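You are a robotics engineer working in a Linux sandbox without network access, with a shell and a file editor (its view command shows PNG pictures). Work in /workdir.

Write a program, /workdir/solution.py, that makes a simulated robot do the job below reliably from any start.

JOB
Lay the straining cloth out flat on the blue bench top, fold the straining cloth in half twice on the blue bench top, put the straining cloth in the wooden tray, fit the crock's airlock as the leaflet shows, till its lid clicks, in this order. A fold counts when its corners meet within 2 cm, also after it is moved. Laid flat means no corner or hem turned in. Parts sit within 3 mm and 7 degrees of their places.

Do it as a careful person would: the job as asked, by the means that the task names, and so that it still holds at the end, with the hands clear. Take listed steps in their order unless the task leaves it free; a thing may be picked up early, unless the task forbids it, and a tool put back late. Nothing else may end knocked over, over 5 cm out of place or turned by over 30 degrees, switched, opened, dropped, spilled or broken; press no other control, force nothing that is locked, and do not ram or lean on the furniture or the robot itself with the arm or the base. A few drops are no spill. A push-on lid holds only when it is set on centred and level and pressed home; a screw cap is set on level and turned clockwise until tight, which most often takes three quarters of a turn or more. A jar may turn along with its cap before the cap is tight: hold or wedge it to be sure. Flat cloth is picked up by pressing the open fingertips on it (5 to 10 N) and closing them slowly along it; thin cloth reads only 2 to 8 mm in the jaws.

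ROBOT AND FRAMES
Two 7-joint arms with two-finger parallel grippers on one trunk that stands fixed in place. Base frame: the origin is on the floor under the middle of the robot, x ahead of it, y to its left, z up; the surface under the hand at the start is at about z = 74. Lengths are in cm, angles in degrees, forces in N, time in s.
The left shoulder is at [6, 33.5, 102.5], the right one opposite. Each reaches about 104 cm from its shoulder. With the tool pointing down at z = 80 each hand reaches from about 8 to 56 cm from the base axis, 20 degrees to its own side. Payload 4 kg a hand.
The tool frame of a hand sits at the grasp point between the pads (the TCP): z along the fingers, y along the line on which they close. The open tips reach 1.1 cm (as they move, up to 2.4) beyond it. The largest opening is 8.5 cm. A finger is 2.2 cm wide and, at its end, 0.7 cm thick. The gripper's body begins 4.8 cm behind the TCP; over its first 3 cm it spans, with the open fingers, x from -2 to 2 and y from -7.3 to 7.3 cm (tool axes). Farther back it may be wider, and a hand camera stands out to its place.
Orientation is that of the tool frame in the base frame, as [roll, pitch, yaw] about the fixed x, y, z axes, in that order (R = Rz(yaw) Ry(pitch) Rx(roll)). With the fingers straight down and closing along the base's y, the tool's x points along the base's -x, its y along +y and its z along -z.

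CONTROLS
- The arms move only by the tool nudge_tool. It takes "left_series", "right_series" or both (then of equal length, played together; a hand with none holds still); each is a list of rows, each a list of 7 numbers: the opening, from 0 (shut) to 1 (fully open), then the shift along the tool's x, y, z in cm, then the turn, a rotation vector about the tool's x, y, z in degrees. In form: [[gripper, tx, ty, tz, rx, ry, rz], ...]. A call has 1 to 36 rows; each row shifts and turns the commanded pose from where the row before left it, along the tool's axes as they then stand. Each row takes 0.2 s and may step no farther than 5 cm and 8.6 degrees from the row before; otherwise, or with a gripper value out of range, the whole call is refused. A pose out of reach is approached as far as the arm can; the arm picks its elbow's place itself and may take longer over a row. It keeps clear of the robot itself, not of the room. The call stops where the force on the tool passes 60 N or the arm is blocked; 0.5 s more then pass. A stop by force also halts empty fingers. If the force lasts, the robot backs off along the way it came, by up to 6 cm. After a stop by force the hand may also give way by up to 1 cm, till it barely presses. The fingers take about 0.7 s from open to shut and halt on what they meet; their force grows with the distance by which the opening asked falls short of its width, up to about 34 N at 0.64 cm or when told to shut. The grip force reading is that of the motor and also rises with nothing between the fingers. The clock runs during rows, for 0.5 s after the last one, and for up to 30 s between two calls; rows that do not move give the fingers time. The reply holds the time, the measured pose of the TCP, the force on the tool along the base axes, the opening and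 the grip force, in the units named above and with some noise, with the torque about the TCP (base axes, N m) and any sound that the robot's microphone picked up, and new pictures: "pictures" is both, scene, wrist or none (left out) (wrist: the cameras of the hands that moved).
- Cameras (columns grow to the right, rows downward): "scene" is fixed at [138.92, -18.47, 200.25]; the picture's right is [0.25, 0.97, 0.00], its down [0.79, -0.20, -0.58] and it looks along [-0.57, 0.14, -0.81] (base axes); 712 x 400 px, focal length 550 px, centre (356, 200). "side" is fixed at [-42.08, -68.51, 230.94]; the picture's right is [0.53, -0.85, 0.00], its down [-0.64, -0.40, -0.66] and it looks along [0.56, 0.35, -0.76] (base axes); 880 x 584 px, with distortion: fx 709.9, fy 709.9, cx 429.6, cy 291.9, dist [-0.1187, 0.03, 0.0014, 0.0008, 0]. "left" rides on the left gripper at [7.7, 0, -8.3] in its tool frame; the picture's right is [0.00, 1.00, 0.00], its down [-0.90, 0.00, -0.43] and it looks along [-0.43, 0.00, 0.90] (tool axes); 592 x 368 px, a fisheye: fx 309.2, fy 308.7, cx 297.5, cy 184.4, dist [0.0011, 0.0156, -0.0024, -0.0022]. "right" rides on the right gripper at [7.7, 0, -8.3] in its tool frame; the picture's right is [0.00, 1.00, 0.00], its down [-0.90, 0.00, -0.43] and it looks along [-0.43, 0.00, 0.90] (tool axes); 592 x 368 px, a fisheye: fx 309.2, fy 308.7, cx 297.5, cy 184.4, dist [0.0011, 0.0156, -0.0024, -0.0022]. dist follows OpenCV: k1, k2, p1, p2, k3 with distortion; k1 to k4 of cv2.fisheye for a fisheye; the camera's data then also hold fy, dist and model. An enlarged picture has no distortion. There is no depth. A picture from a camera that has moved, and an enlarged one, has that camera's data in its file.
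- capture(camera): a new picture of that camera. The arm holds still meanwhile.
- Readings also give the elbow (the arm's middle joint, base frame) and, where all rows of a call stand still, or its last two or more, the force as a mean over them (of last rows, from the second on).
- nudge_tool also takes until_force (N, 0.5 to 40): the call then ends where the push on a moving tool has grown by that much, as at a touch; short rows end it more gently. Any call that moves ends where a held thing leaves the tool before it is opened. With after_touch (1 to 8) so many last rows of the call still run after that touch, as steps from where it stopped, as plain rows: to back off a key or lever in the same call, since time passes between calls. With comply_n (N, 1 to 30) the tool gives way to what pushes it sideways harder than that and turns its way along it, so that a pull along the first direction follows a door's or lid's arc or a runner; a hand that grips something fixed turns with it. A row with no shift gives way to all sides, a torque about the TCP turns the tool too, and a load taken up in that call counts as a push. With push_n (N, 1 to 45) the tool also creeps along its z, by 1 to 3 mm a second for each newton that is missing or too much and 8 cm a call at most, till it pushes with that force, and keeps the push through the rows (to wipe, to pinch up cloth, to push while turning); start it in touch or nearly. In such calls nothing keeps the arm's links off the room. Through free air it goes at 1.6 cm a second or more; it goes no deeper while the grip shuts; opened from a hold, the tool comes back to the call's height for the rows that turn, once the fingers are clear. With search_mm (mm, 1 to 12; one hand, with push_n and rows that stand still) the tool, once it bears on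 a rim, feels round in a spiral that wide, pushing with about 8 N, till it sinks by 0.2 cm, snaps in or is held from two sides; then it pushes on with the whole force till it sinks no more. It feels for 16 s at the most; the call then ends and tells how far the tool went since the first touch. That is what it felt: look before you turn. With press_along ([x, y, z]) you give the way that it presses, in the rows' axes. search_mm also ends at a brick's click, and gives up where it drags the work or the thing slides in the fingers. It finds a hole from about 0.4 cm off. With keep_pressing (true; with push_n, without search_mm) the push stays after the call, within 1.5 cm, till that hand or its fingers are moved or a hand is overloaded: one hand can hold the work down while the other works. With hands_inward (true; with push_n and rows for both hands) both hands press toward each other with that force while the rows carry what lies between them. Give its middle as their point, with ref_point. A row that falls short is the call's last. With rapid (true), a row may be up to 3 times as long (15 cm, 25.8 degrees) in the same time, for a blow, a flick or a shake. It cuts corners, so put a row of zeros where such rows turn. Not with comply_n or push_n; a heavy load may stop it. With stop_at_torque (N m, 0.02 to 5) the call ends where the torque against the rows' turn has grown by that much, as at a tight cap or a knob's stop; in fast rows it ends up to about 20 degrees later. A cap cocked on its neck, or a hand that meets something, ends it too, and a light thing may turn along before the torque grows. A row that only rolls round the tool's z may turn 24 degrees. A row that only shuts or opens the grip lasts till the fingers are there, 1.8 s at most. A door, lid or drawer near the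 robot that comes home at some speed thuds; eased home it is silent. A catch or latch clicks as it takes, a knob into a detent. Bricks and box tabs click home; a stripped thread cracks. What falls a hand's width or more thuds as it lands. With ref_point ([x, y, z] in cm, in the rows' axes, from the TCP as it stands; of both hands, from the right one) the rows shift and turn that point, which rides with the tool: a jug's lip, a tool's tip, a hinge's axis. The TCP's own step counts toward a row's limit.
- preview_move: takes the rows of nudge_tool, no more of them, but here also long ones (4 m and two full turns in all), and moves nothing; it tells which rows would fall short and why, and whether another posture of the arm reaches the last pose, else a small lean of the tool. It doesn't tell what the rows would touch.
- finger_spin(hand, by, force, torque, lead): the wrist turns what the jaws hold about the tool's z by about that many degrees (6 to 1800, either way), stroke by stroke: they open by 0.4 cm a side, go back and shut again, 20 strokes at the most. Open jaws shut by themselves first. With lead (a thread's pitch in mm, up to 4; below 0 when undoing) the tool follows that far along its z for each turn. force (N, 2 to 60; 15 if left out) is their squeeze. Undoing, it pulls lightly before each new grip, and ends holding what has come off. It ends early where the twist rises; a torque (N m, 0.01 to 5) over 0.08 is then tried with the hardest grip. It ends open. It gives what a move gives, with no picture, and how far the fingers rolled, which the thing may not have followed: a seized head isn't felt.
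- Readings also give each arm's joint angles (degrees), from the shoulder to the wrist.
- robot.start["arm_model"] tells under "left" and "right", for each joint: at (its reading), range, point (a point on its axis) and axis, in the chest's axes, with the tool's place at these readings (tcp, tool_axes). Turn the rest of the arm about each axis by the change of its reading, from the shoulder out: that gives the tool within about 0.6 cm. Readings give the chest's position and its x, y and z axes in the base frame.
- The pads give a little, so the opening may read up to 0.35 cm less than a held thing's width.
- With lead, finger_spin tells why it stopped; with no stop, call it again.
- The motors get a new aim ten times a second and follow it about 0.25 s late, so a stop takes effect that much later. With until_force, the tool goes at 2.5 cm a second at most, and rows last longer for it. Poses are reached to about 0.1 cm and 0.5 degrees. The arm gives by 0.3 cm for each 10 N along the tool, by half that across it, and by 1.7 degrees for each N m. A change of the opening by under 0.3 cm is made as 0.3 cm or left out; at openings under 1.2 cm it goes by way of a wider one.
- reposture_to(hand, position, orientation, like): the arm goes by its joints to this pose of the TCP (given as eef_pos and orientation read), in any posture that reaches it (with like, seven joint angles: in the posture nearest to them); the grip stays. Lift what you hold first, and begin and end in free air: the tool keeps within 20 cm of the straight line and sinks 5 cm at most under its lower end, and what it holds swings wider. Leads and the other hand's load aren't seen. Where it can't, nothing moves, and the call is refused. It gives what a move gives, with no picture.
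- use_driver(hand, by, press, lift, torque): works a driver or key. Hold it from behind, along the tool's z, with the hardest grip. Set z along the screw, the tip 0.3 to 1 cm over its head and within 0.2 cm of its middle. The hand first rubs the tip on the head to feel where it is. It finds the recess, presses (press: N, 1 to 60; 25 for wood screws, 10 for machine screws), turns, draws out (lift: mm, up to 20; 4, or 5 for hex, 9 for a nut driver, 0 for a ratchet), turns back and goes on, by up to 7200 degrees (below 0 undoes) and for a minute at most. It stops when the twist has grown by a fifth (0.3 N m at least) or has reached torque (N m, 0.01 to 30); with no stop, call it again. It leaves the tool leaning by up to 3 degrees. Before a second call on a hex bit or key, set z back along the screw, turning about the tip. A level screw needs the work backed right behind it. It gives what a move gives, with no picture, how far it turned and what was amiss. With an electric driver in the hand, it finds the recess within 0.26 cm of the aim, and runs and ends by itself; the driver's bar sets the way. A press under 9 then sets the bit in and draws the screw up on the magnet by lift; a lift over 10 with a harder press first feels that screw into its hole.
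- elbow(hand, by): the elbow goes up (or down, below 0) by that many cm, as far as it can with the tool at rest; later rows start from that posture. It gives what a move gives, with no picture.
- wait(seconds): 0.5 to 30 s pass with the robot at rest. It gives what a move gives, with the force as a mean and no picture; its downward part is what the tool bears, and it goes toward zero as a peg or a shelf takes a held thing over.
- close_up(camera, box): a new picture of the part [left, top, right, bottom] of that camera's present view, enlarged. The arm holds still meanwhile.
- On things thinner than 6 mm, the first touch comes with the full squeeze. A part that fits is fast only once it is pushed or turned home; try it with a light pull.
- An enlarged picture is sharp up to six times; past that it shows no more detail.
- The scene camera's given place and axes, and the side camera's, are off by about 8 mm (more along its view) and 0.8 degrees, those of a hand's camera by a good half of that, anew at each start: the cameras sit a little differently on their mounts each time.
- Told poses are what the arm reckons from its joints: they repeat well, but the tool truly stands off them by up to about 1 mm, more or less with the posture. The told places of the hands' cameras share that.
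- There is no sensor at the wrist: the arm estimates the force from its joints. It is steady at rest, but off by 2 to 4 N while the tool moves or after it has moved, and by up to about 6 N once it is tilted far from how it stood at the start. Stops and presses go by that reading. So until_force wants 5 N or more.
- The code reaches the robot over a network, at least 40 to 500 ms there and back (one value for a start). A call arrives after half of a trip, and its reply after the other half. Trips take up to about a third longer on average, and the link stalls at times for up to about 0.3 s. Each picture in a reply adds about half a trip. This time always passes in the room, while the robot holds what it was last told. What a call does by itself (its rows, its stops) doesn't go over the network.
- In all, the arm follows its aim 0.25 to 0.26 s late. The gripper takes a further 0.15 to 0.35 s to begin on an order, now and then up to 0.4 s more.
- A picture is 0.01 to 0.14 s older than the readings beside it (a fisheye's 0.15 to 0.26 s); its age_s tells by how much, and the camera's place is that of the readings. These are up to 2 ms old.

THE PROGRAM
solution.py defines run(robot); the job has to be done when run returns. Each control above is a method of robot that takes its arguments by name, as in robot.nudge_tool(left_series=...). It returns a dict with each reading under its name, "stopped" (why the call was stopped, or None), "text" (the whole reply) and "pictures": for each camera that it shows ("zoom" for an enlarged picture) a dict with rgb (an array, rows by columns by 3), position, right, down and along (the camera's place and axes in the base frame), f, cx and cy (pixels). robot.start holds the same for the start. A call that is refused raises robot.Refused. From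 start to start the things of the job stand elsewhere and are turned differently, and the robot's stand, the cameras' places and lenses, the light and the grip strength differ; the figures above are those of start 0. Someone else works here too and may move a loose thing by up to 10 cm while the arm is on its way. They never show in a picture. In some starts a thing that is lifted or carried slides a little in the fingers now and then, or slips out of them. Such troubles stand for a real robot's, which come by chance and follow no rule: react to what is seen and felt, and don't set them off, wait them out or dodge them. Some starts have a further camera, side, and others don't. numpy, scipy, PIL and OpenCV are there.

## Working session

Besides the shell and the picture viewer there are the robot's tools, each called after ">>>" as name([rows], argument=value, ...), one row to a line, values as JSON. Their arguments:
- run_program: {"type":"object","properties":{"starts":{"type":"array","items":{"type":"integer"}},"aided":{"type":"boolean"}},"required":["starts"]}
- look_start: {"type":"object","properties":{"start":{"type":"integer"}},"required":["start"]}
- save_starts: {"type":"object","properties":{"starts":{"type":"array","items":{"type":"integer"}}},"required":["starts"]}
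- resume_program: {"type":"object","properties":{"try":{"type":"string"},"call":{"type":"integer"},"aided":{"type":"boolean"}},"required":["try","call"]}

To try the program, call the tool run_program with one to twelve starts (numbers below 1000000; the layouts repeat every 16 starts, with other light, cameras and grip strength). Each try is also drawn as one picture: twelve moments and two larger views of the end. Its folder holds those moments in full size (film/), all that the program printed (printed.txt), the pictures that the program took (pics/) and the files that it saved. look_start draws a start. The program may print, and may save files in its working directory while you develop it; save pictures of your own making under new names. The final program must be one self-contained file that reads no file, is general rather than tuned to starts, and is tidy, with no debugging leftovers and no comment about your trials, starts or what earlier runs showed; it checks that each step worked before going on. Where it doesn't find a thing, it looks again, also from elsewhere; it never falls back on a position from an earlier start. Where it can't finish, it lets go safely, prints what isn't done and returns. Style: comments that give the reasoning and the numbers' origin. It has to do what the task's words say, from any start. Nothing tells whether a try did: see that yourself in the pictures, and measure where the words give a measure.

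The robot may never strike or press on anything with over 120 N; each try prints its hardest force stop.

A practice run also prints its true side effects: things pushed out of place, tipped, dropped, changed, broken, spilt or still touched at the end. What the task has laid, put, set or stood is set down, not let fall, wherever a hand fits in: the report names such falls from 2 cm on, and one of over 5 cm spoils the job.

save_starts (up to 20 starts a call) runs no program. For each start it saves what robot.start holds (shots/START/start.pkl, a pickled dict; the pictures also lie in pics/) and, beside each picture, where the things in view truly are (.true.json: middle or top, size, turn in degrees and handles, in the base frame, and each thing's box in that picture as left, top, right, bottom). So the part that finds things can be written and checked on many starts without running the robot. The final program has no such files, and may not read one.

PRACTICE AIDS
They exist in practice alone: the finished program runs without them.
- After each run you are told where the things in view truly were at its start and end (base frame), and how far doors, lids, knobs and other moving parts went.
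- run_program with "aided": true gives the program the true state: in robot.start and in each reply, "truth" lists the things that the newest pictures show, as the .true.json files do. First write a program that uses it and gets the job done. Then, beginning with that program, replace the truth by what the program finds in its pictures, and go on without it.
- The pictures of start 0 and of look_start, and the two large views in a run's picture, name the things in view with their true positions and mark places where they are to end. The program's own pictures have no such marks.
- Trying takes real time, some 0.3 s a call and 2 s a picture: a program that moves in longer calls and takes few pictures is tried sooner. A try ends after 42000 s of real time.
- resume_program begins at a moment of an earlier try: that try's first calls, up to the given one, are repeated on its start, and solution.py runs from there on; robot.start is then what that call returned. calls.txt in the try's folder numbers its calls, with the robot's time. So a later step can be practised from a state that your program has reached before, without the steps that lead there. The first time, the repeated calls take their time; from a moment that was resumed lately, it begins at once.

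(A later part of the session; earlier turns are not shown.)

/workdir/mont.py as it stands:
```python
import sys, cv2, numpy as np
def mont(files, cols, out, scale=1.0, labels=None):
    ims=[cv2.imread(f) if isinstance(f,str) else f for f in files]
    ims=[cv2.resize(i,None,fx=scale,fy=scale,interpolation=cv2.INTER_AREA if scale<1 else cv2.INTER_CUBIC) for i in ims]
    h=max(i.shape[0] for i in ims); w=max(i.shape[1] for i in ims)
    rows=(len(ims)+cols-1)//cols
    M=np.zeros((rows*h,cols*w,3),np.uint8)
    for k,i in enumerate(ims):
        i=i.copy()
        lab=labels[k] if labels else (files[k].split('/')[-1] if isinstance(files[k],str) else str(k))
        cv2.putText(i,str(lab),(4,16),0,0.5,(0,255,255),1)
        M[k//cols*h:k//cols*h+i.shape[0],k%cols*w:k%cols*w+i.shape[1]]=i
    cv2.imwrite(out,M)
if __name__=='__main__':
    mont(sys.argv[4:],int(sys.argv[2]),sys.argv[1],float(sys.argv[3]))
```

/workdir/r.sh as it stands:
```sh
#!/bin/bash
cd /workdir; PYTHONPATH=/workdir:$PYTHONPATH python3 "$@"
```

```bash
cd /workdir; sed -n '/CLOTH END/,$p' runs/031_start127/log.txt | cut -c1-300 | sed -n 20,70p
```

```text
  #274 t606.4 insert<fit | l p[64.0, 12.6, 92.0] F[-1, -1, 0] g5.54/18 J[26, 41, 10, 72, -3, 58, -18]
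  #275 t609.9 insert<fit | l p[64.0, 12.6, 89.0] F[1, -2, 1] g5.54/18 J[26, 42, 9, 74, -3, 54, -18]
sunk ring 2.34 [-0.   -0.    0.14]
  #276 t612.4 seat_home<fit | l p[63.6, 12.6, 93.0] F[1, -1, 0] g6.93/0 J[26, 40, 9, 72, -3, 60, -18]
  #277 t614.1 seat_home<fit | l p[59.0, 12.6, 93.7] F[1, 0, -1] g7.59/0 J[29, 34, 10, 82, -2, 56, -20]
  #278 close_up enlarged<locate<seat_home
ROUND guess [64.08 12.59 87.9 ] got [64.07 12.6  87.9 ] axis [0. 0. 1.] 0.76 ('free', array([64.07, 12.6 , 87.85]), 0.77) []
  #279 t617.4 come_over<reach_standing<reach | l p[53.4, 34.6, 101.4] F[0, -3, -1] g5.21/0 J[6, 17, 11, 93, -5, 60, 7]
  #280 t619.1 come_over<reach_standing<reach | l p[53.3, 34.8, 86.9] F[0, 0, -1] g5.21/0 J[4, 28, 9, 107, -8, 35, 10]
  #281 close_up enlarged<locate<reach_standing
ROUND guess [53.46 34.69 76.8 ] got [53.52 34.81 76.8 ] axis [0. 0. 1.] 0.83 None []
  #282 t621.4 grip<pick<fit | l p[53.5, 34.8, 80.1] F[0, -2, -1] g5.21/0 J[2, 36, 6, 111, -10, 24, 12]
  #283 t623.3 grip<pick<fit | l p[53.5, 34.9, 77.9] F[0, -1, 1] g5.21/0 J[1, 38, 5, 111, -11, 21, 13]
  #284 t625.7 grip<pick<fit | l p[53.4, 34.9, 78.0] F[0, -1, 1] g3.37/13 J[1, 38, 5, 111, -11, 21, 13]
  #285 t628.4 fit | l p[56.0, 24.2, 97.0] F[-1, -2, 0] g2.77/0 J[19, 24, 11, 92, -3, 55, -7] | heard: thud | stopped in row 10 (left hand): the held thing left the tool; the commanded pose is now the measured one
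Fitting the airlock: a move was stopped: stopped in row 10 (left hand): the held thing left the tool; the commanded pose 
  #286 t630.7 put_back<fit | l p[56.0, 24.2, 102.0] F[1, -1, 1] g5.21/0 J[19, 21, 11, 86, -2, 63, -8]
  #287 t632.6 see_things<fit | l p[51.7, 13.5, 111.2] F[0, 0, -2] g8.48/0 J[39, 9, 9, 90, 13, 59, -34]
  #288 capture whole<see_things<fit
  #289 t635.5 see_things<fit | l p[57.9, 35.6, 111.2] F[-1, -1, 0] g8.48/0 J[11, 10, 18, 89, -6, 56, 8]
  #290 capture whole<see_things<fit
crock 0.58 lid 0.88 block 0.81 bung 0.47 cup 0.78 float 0.87   #291 t639.3 come_over<reach_standing<reach | l p[54.6, 29.2, 101.4] F[0, 1, 0] g5.21/0 J[16, 19, 15, 91, -5, 61, 0]
  #292 t641.1 come_over<reach_standing<reach | l p[54.6, 29.3, 87.0] F[2, -1, 0] g5.21/0 J[15, 29, 14, 105, -10, 37, 4]
  #293 close_up enlarged<locate<reach_standing
ROUND guess [54.69 29.22 76.8 ] got [54.73 29.25 76.8 ] axis [0. 0. 1.] 0.83 None []
UNDER bung 0.34371006
  #294 t643.6 grip<pick<fit | l p[54.6, 29.4, 80.3] F[2, -2, 1] g5.21/0 J[12, 37, 11, 108, -12, 26, 7]
  #295 t645.5 grip<pick<fit | l p[54.6, 29.4, 78.0] F[1, -2, 1] g5.21/0 J[12, 39, 10, 109, -13, 23, 7]
  #296 t647.8 grip<pick<fit | l p[54.6, 29.4, 78.1] F[0, -2, 1] g3.37/13 J[12, 39, 10, 109, -13, 23, 7]
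  #297 t651.8 fit | l p[59.0, 12.3, 97.2] F[1, -1, -1] g3.37/13 J[33, 32, 16, 78, -5, 61, -18]
  #298 t653.9 sight<insert<fit | l p[59.0, 12.2, 95.6] F[1, 0, -1] g3.37/13 J[33, 33, 15, 80, -5, 59, -18]
  #299 close_up enlarged<locate<sight
ROUND guess [59.05 12.19 94.33] got [59.15 12.18 94.33] axis [-0.   -0.01  1.  ] 0.80 ('free', array([59.25, 12.17, 94.51]), 0.81) []
  #300 close_up enlarged<locate<sight
ROUND guess [64.08 12.19 89.2 ] got [64.07 12.59 89.2 ] axis [0. 0. 1.] 0.84 None []
  #301 t657.2 insert<fit | l p[63.9, 12.6, 93.9] F[0, 0, -2] g3.37/13 J[29, 40, 15, 71, -6, 61, -16]
  #302 t660.2 insert<fit | l p[64.0, 12.5, 92.4] F[2, -3, -1] g3.37/13 J[29, 41, 14, 72, -7, 59, -16] | stopped in row 10 (left hand): the force on the tool changed by as much as was asked; the commanded pose now lies on the row's line, as far along as the tool got
sunk bung 0.92 [ 0.   -0.05  0.08]
  #303 t663.1 push<seat_home<fit | l p[64.0, 12.6, 91.6] F[-10, 1, 30] g3.37/14 J[29, 41, 14, 73, -6, 57, -16]
  #304 t664.2 push<seat_home<fit | l p[64.0, 12.6, 91.6] F[1, -2, 14] g3.37/13 J[29, 41, 14, 73, -6, 57, -16]
  #305 t667.0 seat_home<fit | l p[63.3, 12.6, 94.4] F[1, 1, -2] g4.88/0 J[29, 39, 14, 72, -6, 61, -16]
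  #306 t668.7 seat_home<fit | l p[58.5, 12.6, 94.6] F[0, -2, -1] g5.61/0 J[32, 33, 14, 82, -5, 57, -18]
  #307 t669.9 seat_home<fit | l p[58.6, 12.6, 94.6] F[1, -2, -1] g5.61/0 J[32, 33, 14, 82, -5, 57, -18]
  #308 t671.1 seat_home<fit | l p[58.9, 12.6, 95.8] F[1, 0, -1] g5.61/0 J[32, 32, 14, 80, -5, 59, -18]
  #309 close_up enlarged<locate<seat_home
ROUND guess [64.07 12.59 90.4 ] got [64.16 12.56 90.4 ] axis [0. 0. 1.] 0.87 ('free', array([64.15, 12.56, 90.32]), 0.87) []
  #310 t674.1 come_over<reach_standing<reach | l p[47.4, 15.0, 101.4] F[1, -2, 0] g5.02/0 J[38, 15, 14, 96, 1, 60, -24]
  #311 t675.8 come_over<reach_standing<reach | l p[47.4, 15.0, 88.8] F[-1, 0, 0] g5.02/0 J[36, 24, 12, 109, -1, 38, -23]
  #312 close_up enlarged<locate<reach_standing
ROUND guess [47.6  14.87 80.4 ] got [47.87 14.79 80.4 ] axis [0. 0. 1.] 0.79 None []
  #313 t677.9 grip<pick<fit | l p[47.6, 14.9, 83.8] F[1, -1, -1] g5.02/0 J[34, 30, 11, 112, -3, 30, -23]
```

```bash
cd /workdir; grep -l "" runs/*/log.txt | wc -l; grep "held thing left" runs/*/log.txt | grep -v "Fitting\|Laying\|Starting" | cut -c1-260; echo; grep -c "thud" runs/*/log.txt | grep -v ":0"
```

```text
151
runs/009_start2/log.txt: up l t 47.0 [41.85, 1.94, 81.22] [180, 0, -172] F [0.3, 1.1, -2.9] gap 0.0 30.3 stopped in row 3 (left hand): the held thing left the tool; 
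runs/009_start2/log.txt: up r t 47.0 [45.98, -26.7, 81.46] [180, 0, -172] F [0.8, 1.8, -2.0] gap 0.17 38.3 stopped in row 3 (left hand): the held thing left the tool; 
runs/009_start2/log.txt: up l t 58.1 [41.1, 1.12, 80.81] [-180, 0, -172] F [2.4, 1.8, -0.9] gap 0.0 27.5 stopped in row 3 (right hand): the held thing left the tool;
runs/009_start2/log.txt: up r t 58.1 [45.38, -27.79, 80.86] [180, 0, -172] F [1.2, 0.4, -0.9] gap 0.0 31.1 stopped in row 3 (right hand): the held thing left the tool;
runs/009_start2/log.txt: up l t 83.7 [41.12, 0.86, 80.83] [180, 0, -172] F [-0.5, -0.9, -0.9] gap 0.0 33.3 stopped in row 3 (left hand): the held thing left the tool; 
runs/009_start2/log.txt: up r t 83.7 [45.27, -27.81, 80.78] [-180, 0, -172] F [-1.3, -1.1, -1.1] gap 0.21 42.6 stopped in row 3 (left hand): the held thing left the tool; 
runs/010_start12/log.txt: up l t 57.2 [50.58, 4.06, 80.68] [180, 0, -89] F [-0.4, 0.8, -0.1] gap 0.19 23.6 stopped in row 3 (right hand): the held thing left the tool;
runs/010_start12/log.txt: up r t 57.2 [51.09, -28.01, 80.71] [180, 0, 91] F [0.9, -0.5, -0.7] gap 0.0 18.7 stopped in row 3 (right hand): the held thing left the tool;
runs/010_start12/log.txt: up l t 148.7 [45.76, 2.62, 80.91] [-180, 15, 176] F [-0.7, 0.6, 0.6] gap 0.0 33.0 stopped in row 3 (left hand): the held thing left the tool; 
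runs/010_start12/log.txt: up r t 148.7 [44.02, -25.33, 80.9] [-180, 15, 176] F [0.0, -0.3, 0.1] gap 0.24 16.8 stopped in row 3 (left hand): the held thing left the tool; 
runs/011_start10/log.txt:up l t 94.0 [74.14, 5.45, 81.26] [180, -15, -42] F [-0.4, 0.0, -0.3] gap 0.41 33.2 stopped in row 2 (right hand): the held thing left the tool;
runs/011_start10/log.txt:up r t 94.0 [75.96, -11.68, 80.98] [-180, -15, 48] F [-0.5, -1.8, -3.3] gap 0.0 22.7 stopped in row 2 (right hand): the held thing left the tool;
runs/012_start1/log.txt:OFF 0 {'left': [40.3, 30.67], 'right': [41.77, 18.08]} stopped in row 4 (left hand): the held thing left the tool; the commanded pose is now the measured one [] [[55.4, 36.3, 13.8, 96.6, 7.2, 45.6, -89.0], [9.1, 24.4, -17.8, 121.4, 35.7
runs/012_start3/log.txt:OFF 0 {'left': [42.35, 44.38], 'right': [38.08, 32.52]} stopped in row 3 (left hand): the held thing left the tool; the commanded pose is now the measured one [] [[50.1, 57.2, -0.3, 57.4, 15.3, 70.8, -115.8], [-8.6, 40.1, -25.2, 101.5, 
runs/012_start3/log.txt:OFF 0 {'left': [20.04, 36.07], 'right': [20.51, 22.9]} stopped in row 10 (left hand): the held thing left the tool; the commanded pose is now the measured one [] [[35.7, 42.1, 4.7, 51.3, 3.3, 76.6, -77.7], [-15.6, 35.0, -42.3, 73.5, 27.
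runs/012_start5/log.txt:OFF 0 {'left': [42.38, 37.61], 'right': [41.42, 24.43]} stopped in row 3 (left hand): the held thing left the tool; the commanded pose is now the measured one [] [[-102.8, -67.1, -104.2, 82.4, -54.3, 69.6, -48.2], [18.7, 32.8, 6.5, 111.
runs/012_start5/log.txt:OFF 0 {'left': [40.84, 12.9], 'right': [35.06, 13.42]} stopped in row 4 (left hand): the held thing left the tool; the commanded pose is now the measured one [] [[-130.0, -71.8, -115.7, 43.2, -54.3, 64.4, -13.0], [7.6, 40.3, -4.0, 89.5,
runs/012_start5/log.txt:OFF 0 {'left': [42.56, 31.36], 'right': [33.23, 14.61]} stopped in row 3 (left hand): the held thing left the tool; the commanded pose is now the measured one [] [[-131.8, -69.8, -124.9, 47.7, -59.9, 57.7, 21.0], [12.9, 33.3, -4.5, 108.
runs/012_start8/log.txt:OFF 0 {'left': [38.66, 40.11], 'right': [43.2, 14.07]} stopped in row 4 (right hand): the held thing left the tool; the commanded pose is now the measured one [] [[50.5, 62.2, 5.2, 49.7, 0.6, 35.3, -10.7], [-8.1, 52.5, -5.7, 65.1, 7.6, 
runs/015_start11/log.txt:  #152 t330.9 fit | l p[56.8, 24.1, 87.9] F[-1, 2, 0] g1.04/0 J[13, 29, 2, 104, 3, 32, -13] | stopped in row 3 (left hand): the held thing left the tool; the commanded pose is now the measured one
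runs/017_start35/log.txt:  #188 t430.2 put_in_tray<put_cloth_away<put_cloth_away | l p[36.4, -9.5, 80.7] F[-1, -3, 1] g0.32/39 J[8, 65, -25, 130, -132, 57, 96] | r p[36.2, -28.0, 80.6] F[1, 1, 2] g0.00/30 J[-31, 61, 14, 122, -61, 78, 78] | stopped in row 5 (ri
runs/022_start15/log.txt:  #360 t770.2 fit | l p[55.4, 26.4, 97.1] F[-1, 0, 0] g2.64/0 J[9, 23, 0, 93, 2, 54, -10] | heard: thud | stopped in row 9 (left hand): the held thing left the tool; the commanded pose is now the measured one
runs/022_start7/log.txt:  #279 t587.2 push<seat_home<fit | l p[70.9, 38.8, 93.0] F[0, 2, 3] g1.52/0 J[0, 44, 11, 63, -10, 63, 12] | stopped in row 1 (left hand): the held thing left the tool; the commanded pose is now the measured one
runs/022_start8/log.txt:  #324 t594.9 push<seat_home<fit | l p[66.8, 16.5, 93.1] F[0, -1, 1] g0.28/0 J[21, 41, 9, 69, -4, 60, -13] | stopped in row 1 (left hand): the held thing left the tool; the commanded pose is now the measured one
runs/029_start48/log.txt:  #51 t113.6 slide<slide_near_side<at_edge | l p[41.7, -12.7, 82.6] F[0, 0, 0] g1.51/0 J[45, 44, -6, 85, -2, 43, -51] | r p[41.6, -33.4, 83.1] F[1, -2, -3] g1.48/0 J[-22, 29, -17, 119, -3, 35, 13] | stopped in row 3 (right hand): the h
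runs/029_start48/log.txt:  #195 t390.1 slide<slide_near_side<at_edge | l p[41.7, -12.7, 82.3] F[0, 0, -1] g1.51/0 J[42, 42, 4, 101, -58, 32, 11] | r p[40.4, -24.7, 82.4] F[0, -1, 1] g1.51/0 J[-15, 32, -4, 126, -48, 38, 52] | stopped in row 3 (right hand): the 
runs/029_start48/log.txt:  #215 t417.6 fold<fold_twice<put_cloth_away | l p[35.0, -9.3, 80.5] F[0, 1, 1] g0.00/18 J[16, 62, -12, 129, -122, 64, 81] | r p[34.8, -24.7, 80.3] F[0, -3, 0] g0.29/23 J[-36, 61, 1, 124, -58, 67, 71] | stopped in row 5 (left hand): th
runs/029_start48/log.txt:  #238 t477.9 pinch_pass<lay_flat<put_cloth_away | l p[44.7, -16.2, 116.0] F[0, 1, 0] g0.36/23 J[56, 29, 17, 52, -18, 80, -38] | r p[47.9, -32.3, 115.2] F[1, -1, -1] g0.00/6 J[-5, 16, 2, 68, -10, 98, 0] | stopped in row 1 (right hand):
runs/029_start53/log.txt:  #176 t316.7 slide<slide_near_side<at_edge | l p[41.9, -7.2, 81.8] F[-1, 0, 0] g1.48/0 J[47, 40, 12, 101, -44, 36, 0] | r p[40.5, -20.9, 82.0] F[1, 0, 0] g1.48/0 J[4, 29, 2, 125, -43, 32, 33] | stopped in row 3 (right hand): the held 
runs/029_start53/log.txt:  #217 t385.3 slide<quarter_turn<put_in_tray | l p[43.4, -5.2, 83.3] F[0, -1, -1] g0.08/0 J[57, 38, 18, 98, -20, 37, -73] | r p[56.8, -18.4, 83.6] F[1, 2, 1] g1.48/0 J[9, 46, -4, 79, -6, 61, 36] | stopped in row 3 (left hand): the held
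runs/029_start58/log.txt:  #185 t390.4 slide<slide_near_side<at_edge | l p[40.9, -2.4, 81.5] F[-1, -1, 0] g1.43/0 J[27, 37, -4, 114, -61, 27, 26] | r p[40.8, -13.4, 81.7] F[2, 3, 0] g1.43/0 J[0, 34, -9, 125, -58, 30, 45] | stopped in row 3 (right hand): the he
runs/029_start58/log.txt:  #227 t469.9 slide<quarter_turn<put_in_tray | l p[42.2, -2.4, 82.9] F[1, -1, 0] g1.53/0 J[56, 36, 18, 103, -18, 34, -73] | r p[55.0, -15.2, 83.1] F[0, 2, 0] g1.43/0 J[5, 46, -16, 82, 3, 58, 25] | stopped in row 3 (left hand): the held
runs/029_start58/log.txt:  #234 t484.4 slide<slide_near_side<at_edge | l p[40.8, -2.9, 81.7] F[0, -1, -1] g1.50/0 J[26, 37, -7, 114, -58, 25, 23] | r p[40.8, -15.9, 81.9] F[2, 3, -1] g1.50/0 J[-18, 37, -29, 125, -36, 22, 28] | stopped in row 3 (right hand): th
runs/029_start59/log.txt:  #37 t99.0 slide<slide_near_side<at_edge | l p[36.8, -23.2, 81.8] F[0, 1, 1] g1.36/0 J[52, 52, -12, 70, 5, 51, -57] | r p[36.6, -46.5, 82.5] F[1, 1, 0] g1.36/0 J[-46, 29, -18, 122, -1, 35, 26] | stopped in row 3 (right hand): the held
runs/029_start59/log.txt:  #177 t422.6 slide<slide_near_side<at_edge | l p[37.0, -23.1, 81.4] F[-1, 1, -1] g1.40/0 J[61, 47, 15, 92, -63, 34, 1] | r p[35.2, -34.6, 81.8] F[1, 0, 0] g1.40/0 J[-42, 33, -14, 128, -32, 38, 55] | stopped in row 3 (right hand): the 
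runs/029_start59/log.txt:  #229 t531.3 slide<slide_near_side<at_edge | l p[35.7, -21.3, 81.7] F[-1, 0, 1] g1.36/0 J[50, 44, -3, 96, -47, 23, -10] | r p[35.7, -32.9, 82.0] F[1, 1, -1] g1.36/0 J[-39, 33, -16, 127, -31, 38, 53] | stopped in row 3 (right hand): th
runs/029_start61/log.txt:  #87 t204.5 slide<slide_near_side<at_edge | l p[36.8, -11.5, 82.6] F[-1, 1, 0] g1.53/0 J[50, 40, -4, 94, -6, 38, -51] | r p[36.6, -44.8, 82.1] F[0, 0, -1] g1.48/0 J[-26, 28, 4, 122, -18, 37, 48] | stopped in row 3 (right hand): the he
runs/029_start61/log.txt:  #178 t381.5 slide<slide_near_side<at_edge | l p[36.1, -13.5, 81.6] F[0, 0, 0] g1.44/0 J[46, 39, 2, 108, -66, 24, 17] | r p[36.0, -24.5, 81.8] F[0, 0, 0] g1.48/0 J[-23, 31, -13, 133, -49, 31, 55] | stopped in row 3 (right hand): the h
runs/029_start61/log.txt:  #397 t843.3 push<seat_home<fit | l p[68.3, 15.8, 92.9] F[-2, 2, 3] g1.60/0 J[21, 44, 8, 64, -3, 62, -15] | stopped in row 1 (left hand): the held thing left the tool; the commanded pose is now the measured one
runs/029_start61/log.txt:  #426 t891.7 fit | l p[60.5, 32.0, 104.7] F[-2, 1, 1] g1.04/0 J[6, 26, 7, 74, -3, 71, 2] | heard: thud, thud | stopped in row 15 (left hand): the held thing left the tool; the commanded pose is now the measured one
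runs/029_start62/log.txt:  #197 t458.5 slide<slide_near_side<at_edge | l p[47.0, -18.8, 81.2] F[-1, -1, 2] g1.48/0 J[31, 52, -18, 82, -19, 29, -23] | r p[45.1, -29.7, 81.8] F[4, 0, 1] g1.48/0 J[-14, 37, 6, 115, -46, 48, 53] | stopped in row 3 (right hand): the
runs/029_start63/log.txt:  #170 t349.9 slide<slide_near_side<at_edge | l p[42.1, -17.2, 82.8] F[0, -2, -2] g1.56/0 J[46, 49, -10, 75, 2, 49, -54] | r p[41.7, -38.2, 83.6] F[-2, 3, -1] g1.44/0 J[-28, 28, -15, 118, -4, 38, 19] | stopped in row 3 (left hand): the
runs/029_start63/log.txt:  #221 t451.5 slide<slide_near_side<at_edge | l p[41.6, -13.3, 82.9] F[0, -2, -4] g1.48/0 J[41, 46, -14, 82, 4, 46, -50] | r p[42.0, -39.9, 83.6] F[1, 3, 1] g2.48/0 J[-15, 28, 5, 117, -19, 40, 32] | stopped in row 3 (right hand): the h
runs/029_start63/log.txt:  #363 t723.6 slide<slide_near_side<at_edge | l p[42.2, -17.4, 82.3] F[-1, -3, -4] g1.40/0 J[46, 44, 4, 94, -52, 32, 1] | r p[39.8, -29.7, 82.9] F[1, 3, -2] g1.40/0 J[-20, 32, 1, 123, -43, 45, 56] | stopped in row 3 (left hand): the he
runs/029_start66/log.txt:  #128 t254.9 slide<slide_near_side<at_edge | l p[40.7, -11.2, 81.7] F[-3, 1, 1] g1.41/0 J[24, 44, -23, 104, -24, 18, -16] | r p[41.1, -24.9, 81.8] F[0, -1, 1] g1.41/0 J[-8, 33, 6, 124, -53, 42, 57] | stopped in row 3 (right hand): the
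runs/029_start67/log.txt:  #202 t472.4 slide<slide_near_side<at_edge | l p[42.4, -8.5, 82.0] F[1, 2, 1] g1.44/0 J[49, 41, 15, 98, -45, 38, -1] | r p[40.0, -22.3, 82.1] F[0, 1, 1] g1.47/0 J[-1, 28, -2, 126, -40, 31, 32] | stopped in row 3 (right hand): the held
runs/029_start71/log.txt:  #227 t490.8 slide<quarter_turn<put_in_tray | l p[47.4, 4.3, 82.9] F[-1, -2, 1] g1.44/0 J[46, 36, 19, 104, -24, 34, -57] | r p[60.2, -8.5, 82.9] F[0, 1, 0] g1.44/0 J[14, 54, -10, 64, -1, 66, 24] | stopped in row 3 (left hand): the hel
runs/031_start112/log.txt:  #53 t152.1 slide<slide_near_side<at_edge | l p[41.8, -13.0, 82.4] F[2, -1, 0] g1.52/0 J[40, 46, -15, 84, 6, 44, -56] | r p[41.6, -33.2, 82.4] F[0, 0, 0] g1.52/0 J[-10, 28, -2, 120, -16, 34, 24] | stopped in row 3 (right hand): the h
runs/031_start112/log.txt:  #343 t804.8 push<seat_home<fit | l p[63.6, 17.4, 92.9] F[0, 1, 1] g1.61/0 J[30, 38, 24, 77, -15, 57, -5] | stopped in row 1 (left hand): the held thing left the tool; the commanded pose is now the measured one
runs/031_start114/log.txt:  #312 t626.2 fit | l p[52.1, 14.9, 98.3] F[2, 0, -1] g2.49/0 J[22, 42, 11, 59, -13, 98, -8] | heard: thud | stopped in row 7 (left hand): the held thing left the tool; the commanded pose is now the measured one
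runs/031_start114/log.txt:  #341 t682.0 fit | l p[46.2, 0.5, 99.3] F[0, 0, -2] g2.60/0 J[29, 42, 2, 60, -20, 95, -23] | heard: thud | stopped in row 8 (left hand): the held thing left the tool; the commanded pose is now the measured one
runs/031_start114/log.txt:  #357 t712.9 come_over<shift_part<put_right | l p[44.1, -4.7, 101.4] F[0, -1, -4] g2.53/0 J[37, 33, -15, 68, 8, 80, 54] | heard: thud | stopped in row 18 (left hand): the held thing left the tool; the commanded pose is now the measur
runs/031_start119/log.txt:  #87 t215.3 slide<slide_near_side<at_edge | l p[66.8, 7.7, 83.3] F[2, 0, 1] g1.44/0 J[10, 58, -21, 55, 9, 65, -22] | r p[66.5, -26.1, 82.9] F[1, -1, 0] g1.48/0 J[10, 52, 18, 68, -27, 64, 12] | stopped in row 3 (right hand): the held 
runs/031_start123/log.txt:  #345 t664.2 push<seat_home<fit | l p[70.4, 7.3, 93.0] F[-1, 2, 4] g1.56/0 J[25, 52, 3, 47, 2, 71, -24] | stopped in row 1 (left hand): the held thing left the tool; the commanded pose is now the measured one
runs/031_start125/log.txt:  #37 t93.3 slide<slide_near_side<at_edge | l p[36.5, -14.4, 82.3] F[0, -1, 0] g1.47/0 J[35, 48, -31, 86, 21, 46, -53] | r p[36.8, -32.9, 82.3] F[0, 0, 0] g1.45/0 J[-10, 23, 0, 132, -23, 26, 14] | stopped in row 3 (right hand): the he
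runs/031_start126/log.txt:  #57 t137.2 slide<slide_near_side<at_edge | l p[46.5, -16.9, 82.3] F[1, 0, -1] g1.32/0 J[35, 55, -26, 67, 17, 55, -51] | r p[46.7, -40.7, 82.4] F[0, -1, -2] g1.47/0 J[-24, 33, -8, 109, -8, 40, 16] | stopped in row 3 (right hand): the
runs/031_start127/log.txt:  #285 t628.4 fit | l p[56.0, 24.2, 97.0] F[-1, -2, 0] g2.77/0 J[19, 24, 11, 92, -3, 55, -7] | heard: thud | stopped in row 10 (left hand): the held thing left the tool; the commanded pose is now the measured one

runs/016_start16/log.txt:1
runs/016_start27/log.txt:1
runs/022_start15/log.txt:1
runs/029_start61/log.txt:1
runs/031_start114/log.txt:4
runs/031_start127/log.txt:1
```

```bash
cd /workdir; cat t28.py; cat dv.py; ./r.sh t28.py 031 4 400 114:306 114:315 114:322 114:335 114:344 114:351 114:360 114:368
```

```text
# t28.py RUN cols W start:n[:kind] ...  -> montage of recorded pictures (true corners marked)
from dv import *
run,cols,W=sys.argv[1],int(sys.argv[2]),int(sys.argv[3]); ims=[];labs=[]
for a in sys.argv[4:]:
    s,n,*o=a.split(':'); s,n=int(s),int(n); n=min(m for m in range(n,n+30) if os.path.exists('runs/%s_start%d/rec%03d.pkl'%(run,s,m))); r=rec(run,s,n); k,d=next(iter(r['pictures'].items())); im=np.ascontiguousarray(d['rgb'][...,::-1])
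    t=r['truth'].get('straining cloth')
    if o and o[0]=='p':
        pic=pic_of(run,s,r,'right'); R=float(o[1]) if len(o)>1 else 22; P=Plan(pic,t['centre'],R,TOP+0.4,W/2/R); im=P.rgb.copy()
        for c in t['own_corners']:
            q=pic.on_level(np.array(c),TOP+0.4); cv2.circle(im,tuple(((q-P.origin)*W/2/R).astype(int)[::-1].tolist()),2,(0,255,0),-1)
        im=show(im)
    f=W/max(im.shape[:2]); ims.append(cv2.resize(im,None,fx=f,fy=f,interpolation=cv2.INTER_AREA if f<1 else cv2.INTER_CUBIC)); labs.append('%d:%d %s'%(s,n,r['where'][:28]))
mont(ims,cols,'v/a.png',1.0,labs)
import pickle,glob,sys,os,numpy as np,cv2
sys.path.insert(0,'/workdir')
from mont import mont
for _f in sorted(glob.glob('/workdir/src/*.py')): exec(compile(open(_f).read(),_f,'exec'))
def pose_of(d,gap=8.52):
    r=np.array(d['right']);dn=np.array(d['down']);al=np.array(d['along'])
    A=np.c_[[0,1,0],[-0.903,0,-0.43],[-0.43,0,0.903]]
    R=np.c_[r,dn,al]@np.linalg.inv(A); u,_,vt=np.linalg.svd(R); R=u@vt
    return Way(np.array(d['position'])-R@CAMERA,R,gap)
def truth(rep):
    return {t['name'] + ('_top' if 'top' in t else ''): t for t in rep.get('truth',[])}
_C={}
def old(run,s):
    R=pickle.load(open('/workdir/runs/%s_start%d/rec.pkl'%(run,s),'rb')); D=dict(R); T={}
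    for t,r in R[:10 if run=='012' else 2][::-1]: T.update(truth(r))
    f='/tmp/err_%s_%d.pkl'%(run,s)
    if os.path.exists(f): E=pickle.load(open(f,'rb'))
    else:
        E={}
        for h in HANDS:
            ds=[r['pictures'][h] for t,r in R if t.endswith(h) and h in r['pictures']]
            E[h]=mount_error(dict(ds[0],rgb=np.mean([d['rgb'] for d in ds],0)),pose_of(ds[0]))
        pickle.dump(E,open(f,'wb'))
    return R,T,E
S012=[0,1,2,3,4,5,7,8,9,11,13,14]; S011=[0,1,2,3,4,5,6,7,8,10,11,14]
def show(im): return np.ascontiguousarray(im[::-1,::-1,::-1])
def rec(run,s,n): return pickle.load(open('/workdir/runs/%s_start%d/rec%03d.pkl'%(run,s,n),'rb'))
def recs(run,s,key=''):
    out=[pickle.load(open(f,'rb')) for f in sorted(glob.glob('/workdir/runs/%s_start%d/rec*.pkl'%(run,s)))]
    return [r for r in out if key in r['where']]
def pose_in(r,h):
    p,o,g=r['pose'][h]; return Way(np.array(p),Rot.from_euler('xyz',o,degrees=True).as_matrix(),g)
def errs(run,s):
    f='/tmp/err_%s_%d.pkl'%(run,s)
    if not os.path.exists(f):
        R=recs(run,s,'whole<survey'); E={}
        for h in HANDS:
            ds=[r for r in R if h in r['pictures']]
            E[h]=mount_error(dict(ds[-1]['pictures'][h],rgb=np.mean([d['pictures'][h]['rgb'] for d in ds],0)),pose_in(ds[-1],h))
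        pickle.dump(E,open(f,'wb'))
    return pickle.load(open(f,'rb'))
def pic_of(run,s,r,h=None):
    k=next(iter(r['pictures'])); h=h or (k if k in HANDS else min(HANDS,key=lambda h:distance(r['pose'][h][0],r['pictures'][k]['position'])))
    return Picture(r['pictures'][k],pose_in(r,h),errs(run,s)[h])
LAY=pickle.load(open('/tmp/layouts.pkl','rb'))
def bench_of(s):
    tb=LAY[s%16]['blue bench top_top']['top']; return Bench(tb[0]-34.8,tb[1]-62.8,tb[1]+62.8)
```

```bash
cd /workdir; ls /tmp/*.pkl 2>&1 | head -3; grep -l "layouts.pkl" *.py | head; ls shots | tr '\n' ' '; ls -la v/a.png; grep -n "layouts.pkl','wb'" *.py | cut -c1-300
```

```text
/tmp/atedge.pkl
/tmp/err_012_0.pkl
/tmp/err_012_1.pkl
dv.py
mock2.py
0 1 10 11 12 13 14 15 2 3 4 5 6 7 8 9 -rw-r--r-- 1 agent agent 1179466 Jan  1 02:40 v/a.png
```

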